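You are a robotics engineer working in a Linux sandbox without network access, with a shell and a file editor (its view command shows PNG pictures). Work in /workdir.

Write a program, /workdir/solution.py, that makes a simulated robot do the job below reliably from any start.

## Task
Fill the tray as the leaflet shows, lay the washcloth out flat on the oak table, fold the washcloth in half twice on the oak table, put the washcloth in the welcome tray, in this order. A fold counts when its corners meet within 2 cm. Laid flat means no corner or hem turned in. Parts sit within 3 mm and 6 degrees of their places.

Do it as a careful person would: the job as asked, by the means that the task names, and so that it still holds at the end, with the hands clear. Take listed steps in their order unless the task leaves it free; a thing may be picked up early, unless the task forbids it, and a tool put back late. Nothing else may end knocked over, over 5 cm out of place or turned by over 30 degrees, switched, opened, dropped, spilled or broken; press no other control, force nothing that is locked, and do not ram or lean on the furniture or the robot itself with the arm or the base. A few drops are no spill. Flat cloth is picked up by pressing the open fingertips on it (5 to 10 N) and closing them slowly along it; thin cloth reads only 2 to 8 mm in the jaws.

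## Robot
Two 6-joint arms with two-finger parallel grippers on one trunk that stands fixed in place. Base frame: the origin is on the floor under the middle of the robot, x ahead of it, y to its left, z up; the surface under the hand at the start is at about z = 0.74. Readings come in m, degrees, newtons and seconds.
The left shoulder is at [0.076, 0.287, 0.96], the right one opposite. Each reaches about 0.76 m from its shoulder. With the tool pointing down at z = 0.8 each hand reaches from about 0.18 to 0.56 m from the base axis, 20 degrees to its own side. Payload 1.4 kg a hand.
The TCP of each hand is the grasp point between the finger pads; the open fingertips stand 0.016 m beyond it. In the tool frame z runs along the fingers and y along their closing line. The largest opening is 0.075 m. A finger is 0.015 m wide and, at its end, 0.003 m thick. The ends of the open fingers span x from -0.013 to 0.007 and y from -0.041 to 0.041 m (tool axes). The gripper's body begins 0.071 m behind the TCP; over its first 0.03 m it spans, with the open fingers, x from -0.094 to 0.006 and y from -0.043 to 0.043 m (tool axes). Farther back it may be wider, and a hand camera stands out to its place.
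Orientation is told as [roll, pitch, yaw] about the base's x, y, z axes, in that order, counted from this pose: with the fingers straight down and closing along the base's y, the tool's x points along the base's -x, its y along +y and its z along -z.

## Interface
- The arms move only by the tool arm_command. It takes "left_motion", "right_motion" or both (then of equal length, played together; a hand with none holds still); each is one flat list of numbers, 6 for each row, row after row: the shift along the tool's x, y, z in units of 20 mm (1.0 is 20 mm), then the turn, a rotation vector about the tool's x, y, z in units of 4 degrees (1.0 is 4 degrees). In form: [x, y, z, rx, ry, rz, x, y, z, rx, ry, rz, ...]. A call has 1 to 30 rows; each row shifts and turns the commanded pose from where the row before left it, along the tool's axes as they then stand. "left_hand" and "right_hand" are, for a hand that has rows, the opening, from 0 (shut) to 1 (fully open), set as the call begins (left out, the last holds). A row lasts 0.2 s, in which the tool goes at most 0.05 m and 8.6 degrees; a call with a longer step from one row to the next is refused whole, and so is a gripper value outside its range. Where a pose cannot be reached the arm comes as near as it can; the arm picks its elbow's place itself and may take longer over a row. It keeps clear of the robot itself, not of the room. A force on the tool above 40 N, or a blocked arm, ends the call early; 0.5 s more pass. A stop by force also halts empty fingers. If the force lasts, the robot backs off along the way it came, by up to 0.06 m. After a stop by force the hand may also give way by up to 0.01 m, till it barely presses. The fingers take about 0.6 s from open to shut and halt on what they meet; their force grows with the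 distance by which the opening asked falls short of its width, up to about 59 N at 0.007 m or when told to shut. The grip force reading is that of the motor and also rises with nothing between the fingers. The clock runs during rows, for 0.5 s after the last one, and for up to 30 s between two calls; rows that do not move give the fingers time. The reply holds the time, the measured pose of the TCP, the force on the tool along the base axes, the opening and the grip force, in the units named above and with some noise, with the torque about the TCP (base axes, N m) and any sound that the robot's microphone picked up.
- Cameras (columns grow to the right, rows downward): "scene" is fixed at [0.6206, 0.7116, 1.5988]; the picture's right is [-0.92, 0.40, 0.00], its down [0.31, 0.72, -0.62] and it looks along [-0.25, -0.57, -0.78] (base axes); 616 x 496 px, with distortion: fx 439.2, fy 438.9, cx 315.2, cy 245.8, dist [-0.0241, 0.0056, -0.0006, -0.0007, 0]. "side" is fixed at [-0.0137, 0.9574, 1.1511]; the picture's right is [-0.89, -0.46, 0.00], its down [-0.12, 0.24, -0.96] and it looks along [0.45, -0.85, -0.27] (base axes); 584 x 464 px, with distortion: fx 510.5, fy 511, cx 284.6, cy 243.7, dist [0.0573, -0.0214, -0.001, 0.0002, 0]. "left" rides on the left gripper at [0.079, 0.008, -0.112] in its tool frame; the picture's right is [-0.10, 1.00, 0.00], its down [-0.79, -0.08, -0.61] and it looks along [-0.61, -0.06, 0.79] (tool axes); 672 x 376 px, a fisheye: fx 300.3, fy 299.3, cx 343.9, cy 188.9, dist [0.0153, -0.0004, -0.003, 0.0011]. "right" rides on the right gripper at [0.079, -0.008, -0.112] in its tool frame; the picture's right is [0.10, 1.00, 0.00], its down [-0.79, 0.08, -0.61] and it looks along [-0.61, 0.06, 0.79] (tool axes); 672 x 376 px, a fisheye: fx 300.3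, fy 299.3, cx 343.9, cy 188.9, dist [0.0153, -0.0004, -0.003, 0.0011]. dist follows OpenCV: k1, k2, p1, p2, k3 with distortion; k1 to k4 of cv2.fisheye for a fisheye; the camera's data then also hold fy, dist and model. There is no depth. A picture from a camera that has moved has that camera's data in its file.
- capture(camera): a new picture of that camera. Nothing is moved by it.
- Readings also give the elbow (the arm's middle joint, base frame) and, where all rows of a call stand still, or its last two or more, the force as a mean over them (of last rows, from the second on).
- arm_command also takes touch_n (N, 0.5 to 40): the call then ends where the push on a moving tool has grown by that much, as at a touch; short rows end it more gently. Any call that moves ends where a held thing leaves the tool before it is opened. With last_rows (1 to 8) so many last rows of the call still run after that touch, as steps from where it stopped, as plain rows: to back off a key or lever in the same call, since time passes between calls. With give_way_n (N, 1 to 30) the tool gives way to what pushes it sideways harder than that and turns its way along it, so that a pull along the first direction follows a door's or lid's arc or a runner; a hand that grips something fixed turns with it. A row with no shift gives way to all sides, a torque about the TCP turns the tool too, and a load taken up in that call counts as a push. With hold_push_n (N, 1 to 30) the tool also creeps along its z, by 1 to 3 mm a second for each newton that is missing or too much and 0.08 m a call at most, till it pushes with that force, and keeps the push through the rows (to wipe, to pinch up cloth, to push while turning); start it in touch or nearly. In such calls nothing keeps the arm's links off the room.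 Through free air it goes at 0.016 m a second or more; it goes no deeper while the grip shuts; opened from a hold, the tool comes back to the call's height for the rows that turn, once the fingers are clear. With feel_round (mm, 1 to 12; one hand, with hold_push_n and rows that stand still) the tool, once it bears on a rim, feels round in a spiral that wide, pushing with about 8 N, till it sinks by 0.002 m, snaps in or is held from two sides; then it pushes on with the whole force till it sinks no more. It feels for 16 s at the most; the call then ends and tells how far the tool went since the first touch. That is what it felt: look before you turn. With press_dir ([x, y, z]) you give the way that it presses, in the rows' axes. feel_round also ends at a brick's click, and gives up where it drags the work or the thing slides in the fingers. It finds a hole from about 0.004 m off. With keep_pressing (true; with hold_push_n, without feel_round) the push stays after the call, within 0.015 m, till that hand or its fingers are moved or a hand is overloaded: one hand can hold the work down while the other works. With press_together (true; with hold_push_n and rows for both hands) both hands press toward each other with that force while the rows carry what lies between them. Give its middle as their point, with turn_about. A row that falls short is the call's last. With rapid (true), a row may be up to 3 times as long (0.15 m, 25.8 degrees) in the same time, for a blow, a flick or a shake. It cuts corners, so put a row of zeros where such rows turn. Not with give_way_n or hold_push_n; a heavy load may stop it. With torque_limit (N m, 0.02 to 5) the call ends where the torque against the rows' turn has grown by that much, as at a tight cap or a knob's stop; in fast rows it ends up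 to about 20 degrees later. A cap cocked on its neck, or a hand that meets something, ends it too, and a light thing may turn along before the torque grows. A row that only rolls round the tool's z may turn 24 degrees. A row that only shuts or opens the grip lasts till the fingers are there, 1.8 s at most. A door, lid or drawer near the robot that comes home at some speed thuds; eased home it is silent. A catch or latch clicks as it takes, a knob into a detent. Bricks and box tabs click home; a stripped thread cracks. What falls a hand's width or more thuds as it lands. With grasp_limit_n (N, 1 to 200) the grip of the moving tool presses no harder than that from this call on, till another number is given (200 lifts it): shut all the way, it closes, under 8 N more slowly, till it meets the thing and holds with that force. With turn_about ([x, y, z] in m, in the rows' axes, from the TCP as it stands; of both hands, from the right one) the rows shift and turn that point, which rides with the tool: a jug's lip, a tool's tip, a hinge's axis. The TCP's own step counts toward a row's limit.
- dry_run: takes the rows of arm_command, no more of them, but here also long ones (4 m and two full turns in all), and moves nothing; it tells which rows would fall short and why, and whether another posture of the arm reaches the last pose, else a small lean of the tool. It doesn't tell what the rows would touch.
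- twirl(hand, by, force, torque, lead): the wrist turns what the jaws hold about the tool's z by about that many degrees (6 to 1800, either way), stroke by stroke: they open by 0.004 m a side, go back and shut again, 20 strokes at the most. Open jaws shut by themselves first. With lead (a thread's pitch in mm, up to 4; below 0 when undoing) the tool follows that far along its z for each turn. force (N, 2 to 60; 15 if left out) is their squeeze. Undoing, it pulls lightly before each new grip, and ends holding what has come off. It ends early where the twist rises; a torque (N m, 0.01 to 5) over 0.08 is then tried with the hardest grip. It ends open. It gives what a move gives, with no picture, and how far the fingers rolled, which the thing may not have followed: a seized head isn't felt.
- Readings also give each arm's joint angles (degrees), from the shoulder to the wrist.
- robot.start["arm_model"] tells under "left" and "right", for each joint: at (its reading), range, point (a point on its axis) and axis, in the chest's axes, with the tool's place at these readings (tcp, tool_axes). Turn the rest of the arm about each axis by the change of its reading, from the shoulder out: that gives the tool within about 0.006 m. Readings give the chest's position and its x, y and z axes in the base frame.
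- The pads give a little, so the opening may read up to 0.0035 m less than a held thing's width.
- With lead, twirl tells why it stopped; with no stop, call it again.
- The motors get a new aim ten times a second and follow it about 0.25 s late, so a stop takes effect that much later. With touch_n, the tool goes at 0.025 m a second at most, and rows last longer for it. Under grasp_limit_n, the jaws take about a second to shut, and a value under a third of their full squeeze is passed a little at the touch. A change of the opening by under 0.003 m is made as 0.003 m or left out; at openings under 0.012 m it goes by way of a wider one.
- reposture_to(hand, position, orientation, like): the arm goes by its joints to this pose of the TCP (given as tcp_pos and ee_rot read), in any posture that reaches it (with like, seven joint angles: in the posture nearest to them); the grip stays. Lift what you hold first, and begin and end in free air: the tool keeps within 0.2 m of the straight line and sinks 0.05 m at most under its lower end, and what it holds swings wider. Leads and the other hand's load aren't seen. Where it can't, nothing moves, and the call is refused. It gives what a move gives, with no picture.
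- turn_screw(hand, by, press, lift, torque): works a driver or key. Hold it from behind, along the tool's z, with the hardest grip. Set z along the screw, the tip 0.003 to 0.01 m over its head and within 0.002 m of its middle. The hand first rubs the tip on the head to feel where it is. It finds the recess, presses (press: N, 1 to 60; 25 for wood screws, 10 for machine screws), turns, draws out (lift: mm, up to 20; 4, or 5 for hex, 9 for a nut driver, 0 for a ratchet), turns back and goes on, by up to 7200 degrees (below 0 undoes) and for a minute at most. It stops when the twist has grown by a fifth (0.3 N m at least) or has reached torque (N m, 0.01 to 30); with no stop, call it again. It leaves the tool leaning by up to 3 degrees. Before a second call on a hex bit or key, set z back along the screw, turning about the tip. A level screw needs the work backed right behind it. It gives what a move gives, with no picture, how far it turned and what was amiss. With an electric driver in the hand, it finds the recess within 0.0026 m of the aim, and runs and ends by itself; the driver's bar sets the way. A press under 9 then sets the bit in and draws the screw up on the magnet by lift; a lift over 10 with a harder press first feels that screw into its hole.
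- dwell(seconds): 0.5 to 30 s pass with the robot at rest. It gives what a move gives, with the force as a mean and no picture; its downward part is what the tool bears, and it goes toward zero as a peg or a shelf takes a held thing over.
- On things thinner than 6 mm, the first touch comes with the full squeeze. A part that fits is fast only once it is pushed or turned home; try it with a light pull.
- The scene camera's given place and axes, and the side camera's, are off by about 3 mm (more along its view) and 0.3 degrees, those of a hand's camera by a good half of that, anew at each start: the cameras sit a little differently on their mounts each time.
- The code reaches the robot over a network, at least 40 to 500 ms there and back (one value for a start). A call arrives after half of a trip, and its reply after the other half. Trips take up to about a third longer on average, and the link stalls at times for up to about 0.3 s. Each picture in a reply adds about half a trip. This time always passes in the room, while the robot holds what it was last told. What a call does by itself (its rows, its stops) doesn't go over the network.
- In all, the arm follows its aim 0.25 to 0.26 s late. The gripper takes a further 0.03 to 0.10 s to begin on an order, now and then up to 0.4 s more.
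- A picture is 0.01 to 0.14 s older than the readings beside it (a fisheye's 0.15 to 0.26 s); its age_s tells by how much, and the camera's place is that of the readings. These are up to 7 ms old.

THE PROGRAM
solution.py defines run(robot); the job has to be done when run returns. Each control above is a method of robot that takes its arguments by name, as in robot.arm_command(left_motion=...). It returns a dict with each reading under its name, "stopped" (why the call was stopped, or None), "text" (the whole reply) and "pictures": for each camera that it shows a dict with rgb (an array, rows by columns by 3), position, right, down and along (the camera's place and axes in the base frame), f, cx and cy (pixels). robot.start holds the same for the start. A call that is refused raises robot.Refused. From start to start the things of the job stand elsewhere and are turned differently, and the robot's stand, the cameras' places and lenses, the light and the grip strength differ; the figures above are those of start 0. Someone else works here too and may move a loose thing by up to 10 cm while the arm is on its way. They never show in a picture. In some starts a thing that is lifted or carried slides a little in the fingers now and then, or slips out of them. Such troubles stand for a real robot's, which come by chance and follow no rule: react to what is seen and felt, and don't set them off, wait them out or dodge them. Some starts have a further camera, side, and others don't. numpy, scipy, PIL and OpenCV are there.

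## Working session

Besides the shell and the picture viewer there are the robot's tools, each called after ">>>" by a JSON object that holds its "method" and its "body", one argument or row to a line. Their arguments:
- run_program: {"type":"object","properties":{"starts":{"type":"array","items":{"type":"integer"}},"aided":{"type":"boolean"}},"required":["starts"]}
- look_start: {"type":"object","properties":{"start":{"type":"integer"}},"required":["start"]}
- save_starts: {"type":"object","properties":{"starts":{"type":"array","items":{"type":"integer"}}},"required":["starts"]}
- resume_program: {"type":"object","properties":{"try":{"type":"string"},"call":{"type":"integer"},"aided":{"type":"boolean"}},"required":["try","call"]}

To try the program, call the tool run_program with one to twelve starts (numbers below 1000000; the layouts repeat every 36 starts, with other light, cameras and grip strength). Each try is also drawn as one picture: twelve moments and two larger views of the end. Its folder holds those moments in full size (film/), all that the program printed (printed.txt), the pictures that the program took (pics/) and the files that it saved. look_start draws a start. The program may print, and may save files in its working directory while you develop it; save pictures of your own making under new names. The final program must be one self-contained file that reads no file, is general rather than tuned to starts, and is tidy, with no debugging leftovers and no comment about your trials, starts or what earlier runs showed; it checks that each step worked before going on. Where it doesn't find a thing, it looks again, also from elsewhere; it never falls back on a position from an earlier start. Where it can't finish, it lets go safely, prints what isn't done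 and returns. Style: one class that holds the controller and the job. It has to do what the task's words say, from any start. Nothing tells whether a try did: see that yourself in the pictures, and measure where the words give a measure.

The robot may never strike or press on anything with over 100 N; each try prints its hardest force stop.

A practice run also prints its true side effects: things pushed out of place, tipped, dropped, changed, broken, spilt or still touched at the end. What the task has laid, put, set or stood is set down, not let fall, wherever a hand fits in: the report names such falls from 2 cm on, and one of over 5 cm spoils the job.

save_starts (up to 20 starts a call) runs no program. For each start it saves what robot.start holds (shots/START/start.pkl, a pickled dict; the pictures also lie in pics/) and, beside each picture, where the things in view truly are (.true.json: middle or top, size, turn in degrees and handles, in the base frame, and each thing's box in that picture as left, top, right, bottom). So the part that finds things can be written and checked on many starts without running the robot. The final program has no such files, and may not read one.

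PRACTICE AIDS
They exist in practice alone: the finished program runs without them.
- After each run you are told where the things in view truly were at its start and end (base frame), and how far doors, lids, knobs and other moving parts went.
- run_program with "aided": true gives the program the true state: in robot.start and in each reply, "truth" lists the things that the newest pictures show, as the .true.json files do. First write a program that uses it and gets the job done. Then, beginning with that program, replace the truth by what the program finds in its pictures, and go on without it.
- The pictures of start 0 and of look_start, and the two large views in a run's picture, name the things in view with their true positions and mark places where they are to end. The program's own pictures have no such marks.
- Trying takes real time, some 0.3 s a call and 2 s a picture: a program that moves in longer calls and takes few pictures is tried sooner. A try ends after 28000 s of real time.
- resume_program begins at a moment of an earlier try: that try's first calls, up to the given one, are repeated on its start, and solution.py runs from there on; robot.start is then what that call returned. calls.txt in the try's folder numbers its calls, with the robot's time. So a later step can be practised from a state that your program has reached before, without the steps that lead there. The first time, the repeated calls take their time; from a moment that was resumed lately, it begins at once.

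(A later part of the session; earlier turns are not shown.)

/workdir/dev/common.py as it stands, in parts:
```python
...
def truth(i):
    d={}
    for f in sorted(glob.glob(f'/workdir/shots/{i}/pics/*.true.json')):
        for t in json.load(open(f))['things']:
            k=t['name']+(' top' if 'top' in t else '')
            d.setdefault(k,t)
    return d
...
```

View /workdir/v/a.png

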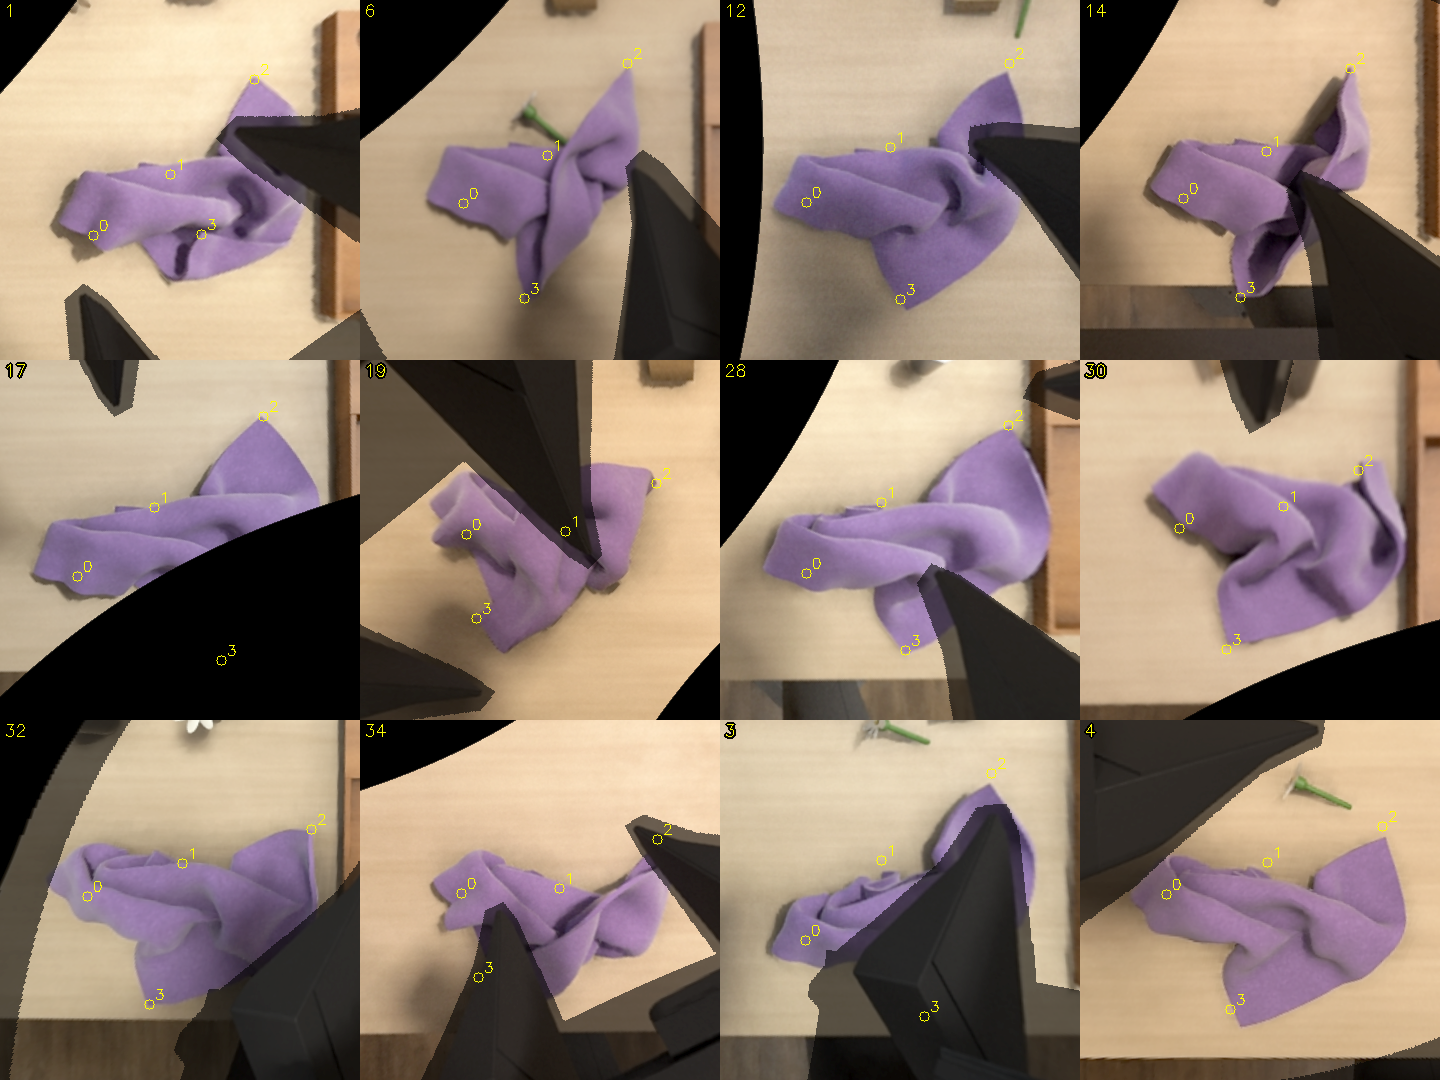

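```bash
cd /workdir/dev; cat exp/c2.py exp/c3.py exp/f2.py exp/p2.py; for r in 009 010 011 013 015; do echo == $r; cut -c1-200 ../runs/${r}_start0/notes.txt 2>/dev/null | tail -14; done
```

```text
RESUME = ("005_start0", 26)
def experiment(H):
    H.clutter = 0.0
    C = H.corners()
    for inset, w in ((0.022, 0.06), (0.035, 0.06), (0.04, 0.075)):
        pinch(H, "right", C[2] + inset * toward(140.0), 50, -15, w, pics=True)
        if H.width("right") > 0.0005: break
        C = H.corners()
    for inset, w in ((0.022, 0.06), (0.035, 0.06), (0.04, 0.075)):
        pinch(H, "left", C[3] + inset * toward(-45.0), -45, -5, w, pics=True)
        if H.width("left") > 0.0005: break
        C = H.corners()
    y0 = 0.12
    def leg(x, z, half, yl=-45, yr=45, pitch=0): return ([x, y0 + half, z], [x, y0 - half, z], (yl, yr), pitch)
    both(H, [([0.28, 0.18, 0.92], [0.38, 0.02, 0.92], (-20, 50), 0), leg(0.36, 1.08, 0.11)], rest=3); H.look("side"); report(H, "up")
    for half in (0.12, 0.125, 0.13):
        both(H, [leg(0.36, 1.08, half)], step=0.005, rest=2); H.state("left"); H.state("right")
    H.look("side"); report(H, "taut")
    both(H, [leg(0.52, 1.06, 0.122)], step=0.02, rest=5); H.look("side"); report(H, "far")
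    both(H, [leg(0.49, 1.025, 0.122), leg(0.42, 0.97, 0.122)], step=0.025); H.look("side")
    both(H, [leg(0.30, 0.87, 0.122), leg(0.25, 0.80, 0.122), leg(0.235, 0.762, 0.122)], step=0.025); H.look("side"); report(H, "laid")
    H.hold_still(HANDS, 3, 0.035)
    both(H, [leg(0.24, 0.9, 0.14)]); H.look("side"); report(H, "free")
    H.park("right")
    H.tag = "cloth"
    H.observe("left", H.level_grid((0.2, -0.04), (0.53, 0.29), TABLE, 0.08), 0.4, 0)
RESUME = ("010_start0", 42)
def experiment(H):
    y0 = 0.115
    def leg(x, z, half, yl=-45, yr=-40, pitch=0): return ([x, y0 + half, z], [x, y0 - half, z], (yl, yr), pitch)
    both(H, [([0.28, 0.18, 0.92], [0.38, 0.02, 0.92], (-20, 10), 0), leg(0.36, 1.08, 0.11)], rest=1, grip=0.0); H.state("left"); H.state("right")
    both(H, [leg(0.36, 1.08, 0.127)], step=0.01, rest=2); H.state("left"); H.state("right")
    both(H, [leg(0.52, 1.06, 0.122)], step=0.02, rest=4); H.look("side"); report(H, "far")
    both(H, [leg(0.49, 1.025, 0.122), leg(0.42, 0.97, 0.122), leg(0.30, 0.87, 0.122), leg(0.25, 0.80, 0.122), leg(0.235, 0.762, 0.122)], step=0.025); report(H, "laid")
    H.hold_still(HANDS, 1, 0.06)
    both(H, [leg(0.24, 0.9, 0.14)]); H.look("side"); report(H, "free")
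    H.park("right")
    H.tag = "cloth"
    H.observe("left", H.level_grid((0.2, -0.04), (0.53, 0.29), TABLE, 0.08), 0.4, 0)
RESUME = ("011_start0", 56)
def up(H, hands, dz):
    H.glide({h: [(H.goal(h)[0] + dz * UP, H.eased(h, H.goal(h)[0] + dz * UP, H.goal(h)[1]))] for h in hands}, 0.02)

def experiment(H):
    C = H.corners()
    src = {"left": C[3], "right": C[2]}
    side = {"left": -1, "right": 1}
    P = {}
    for h in HANDS:
        P[h] = src[h] + [0.017, side[h] * 0.018, 0]
        pinch(H, h, P[h], 90 * side[h], 0, 0.048, lift=0.015)
    C = report(H, "pinched"); dst = {"left": C[0], "right": C[1]}
    paths = {}
    for h in HANDS:
        end = dst[h] + [-0.035, side[h] * 0.018, 0]
        pts = [P[h] + s * (end - P[h]) for s in (0.1, 0.3, 0.5, 0.7, 0.9, 1.0, 1.0)]
        pts = [spot(p, TABLE + TIP + z) for p, z in zip(pts, (0.045, 0.085, 0.10, 0.085, 0.05, 0.025, 0.014))]
        paths[h] = [(p, H.eased(h, p, facing(90 * side[h]))) for p in pts]
    H.glide(paths, 0.02); H.state("left"); H.state("right"); report(H, "over"); H.look("left"); H.look("right")
    H.hold_still(HANDS, 1, 0.04)
    up(H, HANDS, 0.1); H.look("side"); C = report(H, "folded")
    H.say("miss", (C[3] - C[0]) * 1000, (C[2] - C[1]) * 1000)
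    H.park("right")
    h = "left"
    mid = (C[3] + C[0]) / 2 - [0.07, 0, 0]
    pinch(H, h, mid - [0, 0.022, 0], 0, 0, 0.06, pics=True, lift=0.015)
    C = report(H, "pinched")
    start = H.goal(h)[0]; end = (C[2] + C[1]) / 2 - [0.07, -0.04, 0]
    pts = [start + s * (end - start) for s in (0.1, 0.3, 0.5, 0.7, 0.9, 1.0, 1.0)]
    pts = [spot(p, TABLE + TIP + z) for p, z in zip(pts, (0.045, 0.085, 0.10, 0.085, 0.055, 0.03, 0.02))]
    path = [(p, H.eased(h, p, facing(0, 0, 35 * s))) for p, s in zip(pts, (0, 0.2, 0.4, 0.7, 1, 1, 1))]
    H.glide({h: path[:3]}, 0.02); H.look("side")
    H.glide({h: path[3:]}, 0.02); H.state(h); report(H, "over"); H.look(h); H.look("side")
    H.hold_still([h], 1, 0.04); H.look(h)
    up(H, [h], 0.1); H.look("side"); C = report(H, "folded")
    H.say("miss", (C - C.mean(0)).ravel() * 1000)
    top(H, (0.41, 0.02), 0.1)
RESUME = ("013_start0", 76)
def experiment(H):
    C = H.corners()
    H.park("right")
    h = "left"
    mid = (C[2] + C[1]) / 2 - [0.07, 0, 0]
    pinch(H, h, mid + [0, 0.019, 0], 0, -10, 0.054, pics=True, lift=0.015, roll=3, high=0.003)
    C = report(H, "pinched")
    start = H.goal(h)[0]; end = (C[3] + C[0]) / 2 - [0.07, 0.036, 0]
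    pts = [start + s * (end - start) for s in (0.1, 0.3, 0.5, 0.7, 0.9, 1.0, 1.0)]
    pts = [spot(p, TABLE + TIP + z) for p, z in zip(pts, (0.045, 0.085, 0.10, 0.085, 0.055, 0.03, 0.02))]
    path = [(p, H.eased(h, p, facing(0, 0, -40 * s))) for p, s in zip(pts, (0, 0.2, 0.4, 0.7, 1, 1, 1))]
    H.glide({h: path}, 0.02); H.state(h); report(H, "over"); H.look(h)
    H.hold_still([h], 1, 0.04); H.look(h)
    up(H, [h], 0.02, (0, 0.04, 0)); H.look(h)
    up(H, [h], 0.08); H.look("side"); C = report(H, "folded")
    H.say("miss", (C - C.mean(0)).ravel() * 1000)
    c = C.mean(0)
    pinch(H, h, c + [-0.072, -0.14 + 0.02, 0], 0, -5, 0.075, pics=True, lift=0.015, roll=6, high=0.006)
    C = report(H, "pinched")
    bay = H.tray_points([BAY[0], 0, BAY_FLOOR + TIP])
    p0 = H.goal(h)[0]
    pts = [p0 + [-0.02, -0.03, 0.04], bay + [0, 0.15, 0.08], bay + [0, 0.06, 0.08], bay + [0, 0.0, 0.06], bay + [0, -0.04, 0.03], bay + [0, -0.045, 0.008]]
    path = [(p, H.eased(h, p, facing(0))) for p in pts]
    H.glide({h: path[:3]}, 0.015); H.look("side"); H.look(h); report(H, "hang")
    H.glide({h: path[3:]}, 0.015); H.look("side"); H.look(h); report(H, "in")
    H.hold_still([h], 1, 0.06); H.look(h)
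    up(H, [h], 0.1); H.look("side"); C = report(H, "free")
    H.say("miss", (C - C.mean(0)).ravel() * 1000, "bay", bay)
    top(H, bay[:2], 0.1)
== 009
[45 t=97] pressed left pos [0.2613 0.1754 0.7573] aim-read [-8.1375  3.3552 -6.8508] F [0.  0.2 6. ] w 35.2 gf 0.1 None
[46 t=99] shut left pos [0.2614 0.1759 0.7573] aim-read [-8.2375  2.8552 -6.8508] F [-0.5  1.2  7.2] w 2.4 gf 58.9 None
[47 t=100] lift left pos [0.2616 0.1758 0.7863] aim-read [-0.6813 -1.1831  1.6632] F [ 0.2 -0.9 -1.2] w 0 gf 36.8 None
[50 t=101] up 0.42 [ 0.3769  0.2407  0.743   0.4048  0.1384  0.743   0.3738 -0.0363  0.743   0.2385  0.2013  0.743 ] sides [0.144  0.106  0.1774 0.2734]
[53 t=118]  left pos [0.3596 0.2397 1.0801] aim-read [ 0.3065  0.3504 -0.1033] F [-0.3  0.   0.6] w 0 gf 42 None
[53 t=118]  right pos [0.3603 0.0005 1.0796] aim-read [-0.3807 -0.5857  0.4381] F [-1.5 -1.5 -0.6] w 0 gf 34.4 None
[54 t=120]  left pos [0.361  0.2502 1.0787] aim-read [-1.0156 -0.1585  1.2936] F [ 0.1 -0.5  0. ] w 0 gf 42.4 None
[54 t=120]  right pos [ 0.3608 -0.0095  1.0802] aim-read [-0.8241 -0.5434 -0.1427] F [-1.9 -1.2 -0.3] w 0 gf 33.8 None
[55 t=121]  left pos [0.36   0.255  1.0783] aim-read [-0.0308 -0.0099  1.693 ] F [0.5 0.3 1.1] w 0 gf 42.4 None
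[55 t=121]  right pos [ 0.3608 -0.0149  1.0767] aim-read [-0.8132 -0.1217  3.5532] F [1.3 1.3 0.9] w 0 gf 34 None
[57 t=121] taut 0.42 [ 0.3769  0.2407  0.743   0.4048  0.1384  0.743   0.3738 -0.0383  0.743   0.2385  0.2013  0.743 ] sides [0.144  0.106  0.1794 0.2751]
[60 t=126] far 0.42 [ 0.3769  0.2407  0.743   0.4048  0.1384  0.743   0.3738 -0.0383  0.743   0.2385  0.2013  0.743 ] sides [0.144  0.106  0.1794 0.2751]
[65 t=133] laid 0.42 [ 0.3769  0.2407  0.743   0.4048  0.1384  0.743   0.3738 -0.0383  0.743   0.2385  0.2013  0.743 ] sides [0.144  0.106  0.1794 0.2751]
[69 t=137] free 0.42 [ 0.3769  0.2407  0.743   0.4048  0.1384  0.743   0.3738 -0.0383  0.743   0.2385  0.2013  0.743 ] sides [0.144  0.106  0.1794 0.2751]
== 010
[38 t=88] pressed left pos [0.256  0.1796 0.7547] aim-read [-2.7375 -0.8448 -4.1508] F [-0.9  1.1  2.6] w 60 gf 0.1 None
[40 t=95] shut left pos [0.2579 0.18   0.7546] aim-read [-4.6375 -1.3448 -4.0508] F [0.6 0.8 2.6] w 4.4 gf 10.4 None
[41 t=97] lift left pos [0.2626 0.1762 0.7884] aim-read [-1.7813 -1.6831 -0.4368] F [ 0.9 -0.3 -0.2] w 4.4 gf 10 None
[45 t=101] up 0.18 [0.316  0.2424 0.81   0.3807 0.1257 0.823  0.3654 0.0148 1.066  0.3619 0.2339 1.069 ] sides [0.2632 0.1341 0.2675 0.2191]
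[46 t=104]  left pos [0.36   0.2398 1.0801] aim-read [-0.0935  0.2504 -0.1033] F [ 1.3 -0.4  0.3] w 3.6 gf 6.8 None
[46 t=104]  right pos [0.3581 0.0029 1.0771] aim-read [ 2.0193 -2.9857  3.0381] F [0.6 1.1 1. ] w 3.2 gf 58.6 None
[47 t=105]  left pos [0.3602 0.2424 1.0801] aim-read [-0.3032  2.6949 -0.1051] F [ 0.8 -2.   0.4] w 4 gf 6.9 None
[47 t=105]  right pos [ 0.3592 -0.0003  1.0784] aim-read [ 0.9218 -4.7683  1.5399] F [0.6 1.2 0.8] w 3.2 gf 59 None
[48 t=107]  left pos [0.3601 0.2445 1.0784] aim-read [-0.2156  5.6415  1.5936] F [ 1.1 -2.   1.3] w 4 gf 7.5 None
[48 t=107]  right pos [ 0.3597 -0.0008  1.082 ] aim-read [ 0.3759 -9.3434 -2.5427] F [-0.4 -0.4 -1.2] w 3.2 gf 58.8 None
[50 t=107] taut 0.13 [0.3299 0.2352 0.793  0.3905 0.1156 0.831  0.3643 0.0038 1.075  0.36   0.2469 1.065 ] sides [0.2739 0.1395 0.2696 0.2433]
[53 t=112] far 0.16 [0.4888 0.2305 0.778  0.5385 0.1139 0.817  0.5253 0.007  1.056  0.522  0.2441 1.049 ] sides [0.2734 0.1326 0.2621 0.2372]
[58 t=118] laid 0.78 [0.5069 0.2383 0.743  0.4821 0.0755 0.751  0.2403 0.0032 0.758  0.227  0.2424 0.752 ] sides [0.2801 0.1648 0.2525 0.2396]
[62 t=128] free 0.83 [ 0.5069  0.2393  0.743   0.4831  0.0755  0.75    0.2132 -0.0035  0.782   0.215   0.2435  0.743 ] sides [0.292  0.1656 0.283  0.2501]
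== 011
[43 t=101]  left pos [0.3593 0.2228 1.0815] aim-read [ 0.621   2.231  -1.4936] F [-1.3  0.1 -0.9] w 3.6 gf 6.5 None
[43 t=101]  right pos [0.359  0.0055 1.0775] aim-read [ 0.9315 -0.6189  2.713 ] F [-1.1 -0.9 -2. ] w 3.2 gf 59.1 None
[44 t=103]  left pos [0.3604 0.2409 1.0787] aim-read [-0.3971  1.1079  1.3959] F [ 1.2 -0.3  0.5] w 3.6 gf 6.5 None
[44 t=103]  right pos [ 0.3604 -0.01    1.0816] aim-read [-0.5196 -1.985  -1.7517] F [-1.7 -0.9 -1.4] w 3.2 gf 58.5 None
[47 t=106] far 0.18 [ 0.4729  0.2336  0.787   0.5658 -0.0384  0.785   0.5232 -0.0069  1.049   0.5209  0.2401  1.048 ] sides [0.2655 0.2875 0.2693 0.2471]
[49 t=112] laid 0.93 [ 0.5099  0.2402  0.743   0.4936 -0.0566  0.743   0.2402 -0.0018  0.757   0.2299  0.2404  0.754 ] sides [0.2802 0.2973 0.2596 0.2424]
[53 t=116] free 0.98 [ 0.5099  0.2402  0.743   0.4946 -0.0566  0.743   0.2088 -0.0384  0.743   0.22    0.2455  0.743 ] sides [0.29   0.2972 0.2864 0.2841]
== 013
[68 t=146] pinched 0.93 [ 0.4969  0.2404  0.743   0.4806 -0.0545  0.743   0.2228 -0.0406  0.766   0.233   0.2443  0.759 ] sides [0.2645 0.2953 0.2593 0.2852]
[69 t=151]  left pos [0.4608 0.2222 0.7729] aim-read [ 0.9808  0.2376 -2.9399] F [-0.1 -0.4  0.4] w 3.6 gf 58.6 None
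[69 t=151]  right pos [ 0.446  -0.0341  0.7721] aim-read [-0.6537 -2.619  -2.1493] F [2.6 1.8 0.7] w 4 gf 58.9 None
[70 t=151] over 0.51 [ 0.4969  0.2394  0.743   0.4796 -0.0555  0.743   0.4366 -0.054   0.767   0.4559  0.2368  0.758 ] sides [0.0438 0.2953 0.0493 0.2916]
[76 t=156] folded 0.52 [ 0.4969  0.2394  0.743   0.4806 -0.0555  0.743   0.4876 -0.0585  0.752   0.4899  0.2354  0.761 ] sides [0.0197 0.2953 0.0118 0.2941]
[76 t=156] miss [-7.0444 -3.9214 18.    ] [ 6.966  -3.0782  9.    ]
[80 t=167] pressed left pos [0.425  0.2153 0.7585] aim-read [ -9.1432   2.9394 -18.9668] F [-0.5  0.3  8. ] w 59.6 gf 0.1 None
[82 t=170] shut left pos [0.4248 0.2093 0.7583] aim-read [ -8.9432   9.0394 -18.7668] F [ 1.5 -1.2  8.6] w 8 gf 50.2 None
[83 t=172] lift left pos [0.4226 0.2118 0.7691] aim-read [0.8696 3.773  3.8899] F [ 0.4 -0.4 -1.3] w 7.6 gf 49.3 None
[85 t=172] pinched 0.47 [ 0.4771  0.2496  0.745   0.4818 -0.0425  0.743   0.4888 -0.0446  0.752   0.474   0.2406  0.771 ] sides [0.0277 0.2921 0.0116 0.2862]
[88 t=178]  left pos [ 0.4152 -0.0032  0.7813] aim-read [ 0.0101 -0.3709 -5.2863] F [-4.5  5.1  0.9] w 7.2 gf 46.5 None
[89 t=178] over 0.25 [ 0.4827  0.0365  0.785   0.4818 -0.0425  0.743   0.4888 -0.0446  0.751   0.4735  0.0226  0.802 ] sides [0.0238 0.0895 0.0108 0.0857]
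[96 t=184] folded 0.27 [ 0.4888 -0.0426  0.767   0.4818 -0.0425  0.743   0.4888 -0.0446  0.748   0.4846 -0.0565  0.753 ] sides [0.0202 0.025  0.0088 0.0136]
[96 t=184] miss [ 2.7946  3.969  14.25   -4.2049  4.0473 -9.75    2.7722  1.9691 -4.75   -1.3619 -9.9854  0.25  ]
== 015
[84 t=176] lift left pos [ 0.4119 -0.0317  0.7693] aim-read [-0.4896 -7.2189  4.6507] F [ 0.6  0.9 -0.4] w 7.2 gf 27 None
[86 t=176] pinched 0.47 [ 0.4929  0.2334  0.743   0.4667 -0.0503  0.755   0.4746 -0.0564  0.76    0.4868  0.2285  0.761 ] sides [0.0196 0.2852 0.0112 0.2851]
[87 t=182]  left pos [0.4218 0.1967 0.7777] aim-read [-2.0912 -1.8168 -1.662 ] F [-1.9 -0.8  1. ] w 6.8 gf 25 None
[88 t=182] over 0.25 [0.4928 0.2314 0.743  0.4772 0.1766 0.782  0.4833 0.1785 0.79   0.4888 0.2275 0.757 ] sides [0.0151 0.0691 0.0102 0.0593]
[96 t=188] folded 0.26 [0.4928 0.2314 0.743  0.4846 0.2105 0.766  0.4898 0.2294 0.757  0.4908 0.2284 0.751 ] sides [0.0088 0.0322 0.0216 0.0062]
[96 t=188] miss [  3.3226   6.4632 -11.25    -4.9121 -14.4459  11.75     0.3004   4.4969   2.75     1.2891   3.4858  -3.25  ]
[99 t=194] pressed left pos [0.4164 0.1033 0.7605] aim-read [-11.0328   5.2483 -20.0683] F [-1.5  0.1  8.6] w 74.8 gf 0.1 None
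[101 t=197] shut left pos [0.4143 0.1153 0.7655] aim-read [ -8.3328  -7.2517 -24.9683] F [-0.3  1.8 11.1] w 12.4 gf 57.5 None
[102 t=198] lift left pos [0.4166 0.1129 0.7754] aim-read [-0.2372 -9.8796  1.6212] F [ 0.3  0.1 -0.4] w 12 gf 54.1 None
[104 t=198] pinched 0.2 [0.4837 0.2215 0.743  0.4775 0.2036 0.766  0.4807 0.2185 0.757  0.4817 0.2175 0.751 ] sides [0.0092 0.0298 0.0177 0.0062]
[108 t=204] hang 0.15 [ 0.3838 -0.0374  0.743   0.3808 -0.0413  0.77    0.3809 -0.0313  0.754   0.3819 -0.0354  0.75  ] sides [0.0075 0.0275 0.0189 0.0057]
[112 t=209] in 0.19 [ 0.3909 -0.1215  0.749   0.3907 -0.1365  0.774   0.3899 -0.1195  0.763   0.3899 -0.1225  0.757 ] sides [0.0081 0.0292 0.0203 0.0067]
[117 t=214] free 0.24 [ 0.3959 -0.1185  0.749   0.3948 -0.1335  0.774   0.3949 -0.1175  0.763   0.3949 -0.1205  0.757 ] sides [0.0083 0.0292 0.0194 0.0067]
[117 t=214] miss [  0.7947   3.9914 -11.75    -0.3732 -10.9965  13.25    -0.194    5.0025   2.25    -0.2276   2.0027  -3.75  ] bay [ 0.3202 -0.1787  0.762 ]
```

```bash
cd /workdir/dev; cat sheet.py; python3 - <<'E'
from common import *
for i in range(36):
    T=truth(i); t=T['welcome tray top']['top']; b=T.get('flower block',{}).get('centre'); w=T['washcloth']
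    C=np.array(w['own_corners'])
    print(i,round(t[0]+.047,2),t[1],'blk',b and (np.array(b[:2])-[t[0]+.047,t[1]]).round(3),'c2',C[2],'c3',C[3],'d %.3f'%np.linalg.norm(C[2]-C[3]))
E
```

```text
import sys
from common import *; from job import *
R=Run(sys.argv[1]);H=R.H
sel=sys.argv[2] if len(sys.argv)>2 else 'True'
cols=int(sys.argv[3]) if len(sys.argv)>3 else 4
ims=[]
for v in R.views(lambda e:eval(sel,dict(e=e,n=e['n'],cam=e['camera'],tag=e['tag']))):
    im=v['rgb']
    if v['camera'] in HANDS: im=im[::-1,::-1]
    if v['camera'] not in HANDS:
        c=H.project(v,np.array([.36,R.H.tray[1]+.3,.85])).astype(int); x=np.clip(c[0]-180,0,im.shape[1]-360);y=np.clip(c[1]-140,0,im.shape[0]-280)
        im=im[y:y+280,x:x+360]
    im=cv2.resize(im,(1800//cols,int(im.shape[0]*1800/cols/im.shape[1])),interpolation=cv2.INTER_AREA)
    ims.append(label(im,f"{v['n']} {v['camera']} {v['tag']}"))
save('a.png',grid(ims,cols))
0 0.38 -0.175 blk [0.195 0.23 ] c2 [ 0.427 -0.003  0.754] c3 [0.255 0.192 0.743] d 0.260
1 0.48 -0.225 blk None c2 [ 0.573 -0.05   0.743] c3 [0.416 0.014 0.768] d 0.171
2 0.38 -0.325 blk [0.195 0.23 ] c2 [ 0.492 -0.113  0.743] c3 [ 0.249 -0.022  0.743] d 0.259
3 0.38 -0.275 blk [0.15  0.224] c2 [ 0.437 -0.069  0.764] c3 [ 0.189 -0.02   0.743] d 0.254
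4 0.38 -0.175 blk [0.195 0.23 ] c2 [0.404 0.041 0.743] c3 [0.211 0.188 0.743] d 0.243
5 0.48 -0.275 blk None c2 [ 0.546 -0.052  0.784] c3 [0.302 0.02  0.743] d 0.258
6 0.43 -0.225 blk [0.195 0.23 ] c2 [ 0.541 -0.047  0.752] c3 [0.307 0.057 0.75 ] d 0.256
7 0.38 -0.325 blk [0.195 0.23 ] c2 [ 0.389 -0.053  0.759] c3 [0.219 0.063 0.745] d 0.206
8 0.38 -0.275 blk [0.195 0.23 ] c2 [ 0.377 -0.137  0.771] c3 [0.192 0.027 0.743] d 0.249
9 0.38 -0.225 blk [0.195 0.23 ] c2 [0.448 0.018 0.747] c3 [0.216 0.107 0.752] d 0.249
10 0.38 -0.275 blk [0.171 0.241] c2 [ 0.441 -0.105  0.784] c3 [ 0.2   -0.035  0.743] d 0.254
11 0.38 -0.225 blk [0.195 0.23 ] c2 [ 0.397 -0.079  0.744] c3 [0.25  0.1   0.756] d 0.232
12 0.43 -0.125 blk None c2 [0.534 0.079 0.768] c3 [0.299 0.177 0.743] d 0.256
13 0.38 -0.225 blk [0.195 0.23 ] c2 [ 0.373 -0.043  0.78 ] c3 [0.178 0.047 0.743] d 0.218
14 0.38 -0.125 blk [0.195 0.23 ] c2 [0.398 0.064 0.757] c3 [0.17  0.171 0.749] d 0.252
15 0.38 -0.325 blk [0.195 0.23 ] c2 [ 0.392 -0.152  0.77 ] c3 [ 0.182 -0.004  0.757] d 0.257
16 0.43 -0.225 blk [0.195 0.23 ] c2 [ 0.583 -0.055  0.743] c3 [0.41  0.073 0.749] d 0.215
17 0.38 -0.175 blk [0.195 0.23 ] c2 [0.435 0.008 0.743] c3 [0.185 0.052 0.743] d 0.254
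18 0.43 -0.275 blk [0.195 0.23 ] c2 [ 0.414 -0.13   0.771] c3 [0.243 0.063 0.743] d 0.259
19 0.38 -0.175 blk [0.195 0.23 ] c2 [0.447 0.071 0.745] c3 [0.307 0.245 0.756] d 0.224
20 0.43 -0.175 blk [0.195 0.23 ] c2 [0.521 0.044 0.743] c3 [0.263 0.079 0.743] d 0.260
21 0.38 -0.175 blk [0.088 0.31 ] c2 [0.442 0.064 0.744] c3 [0.297 0.241 0.756] d 0.229
22 0.48 -0.225 blk None c2 [0.552 0.047 0.753] c3 [0.324 0.163 0.75 ] d 0.256
23 0.43 -0.275 blk [0.195 0.23 ] c2 [0.449 0.    0.782] c3 [0.292 0.087 0.743] d 0.184
24 0.48 -0.175 blk None c2 [0.536 0.029 0.743] c3 [0.399 0.218 0.758] d 0.234
25 0.38 -0.275 blk [0.195 0.23 ] c2 [ 0.37  -0.167  0.758] c3 [0.204 0.021 0.743] d 0.251
26 0.43 -0.225 blk [0.195 0.23 ] c2 [0.562 0.061 0.743] c3 [0.38  0.16  0.751] d 0.207
27 0.43 -0.175 blk [0.195 0.23 ] c2 [0.467 0.105 0.774] c3 [0.312 0.205 0.743] d 0.187
28 0.48 -0.275 blk None c2 [ 0.53  -0.137  0.76 ] c3 [ 0.304 -0.04   0.743] d 0.247
29 0.43 -0.225 blk [0.195 0.23 ] c2 [0.374 0.024 0.784] c3 [0.234 0.138 0.743] d 0.185
30 0.43 -0.225 blk [0.155 0.286] c2 [ 0.449 -0.06   0.771] c3 [0.286 0.062 0.743] d 0.206
31 0.48 -0.275 blk None c2 [ 0.506 -0.079  0.743] c3 [0.341 0.06  0.753] d 0.216
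32 0.38 -0.175 blk [0.138 0.229] c2 [ 0.381 -0.038  0.771] c3 [0.195 0.128 0.743] d 0.251
33 0.43 -0.175 blk [0.195 0.23 ] c2 [ 0.513 -0.019  0.744] c3 [0.339 0.102 0.751] d 0.212
34 0.43 -0.275 blk [0.195 0.23 ] c2 [ 0.421 -0.054  0.743] c3 [0.283 0.127 0.753] d 0.228
35 0.43 -0.225 blk None c2 [0.53  0.006 0.743] c3 [0.287 0.107 0.743] d 0.263
```

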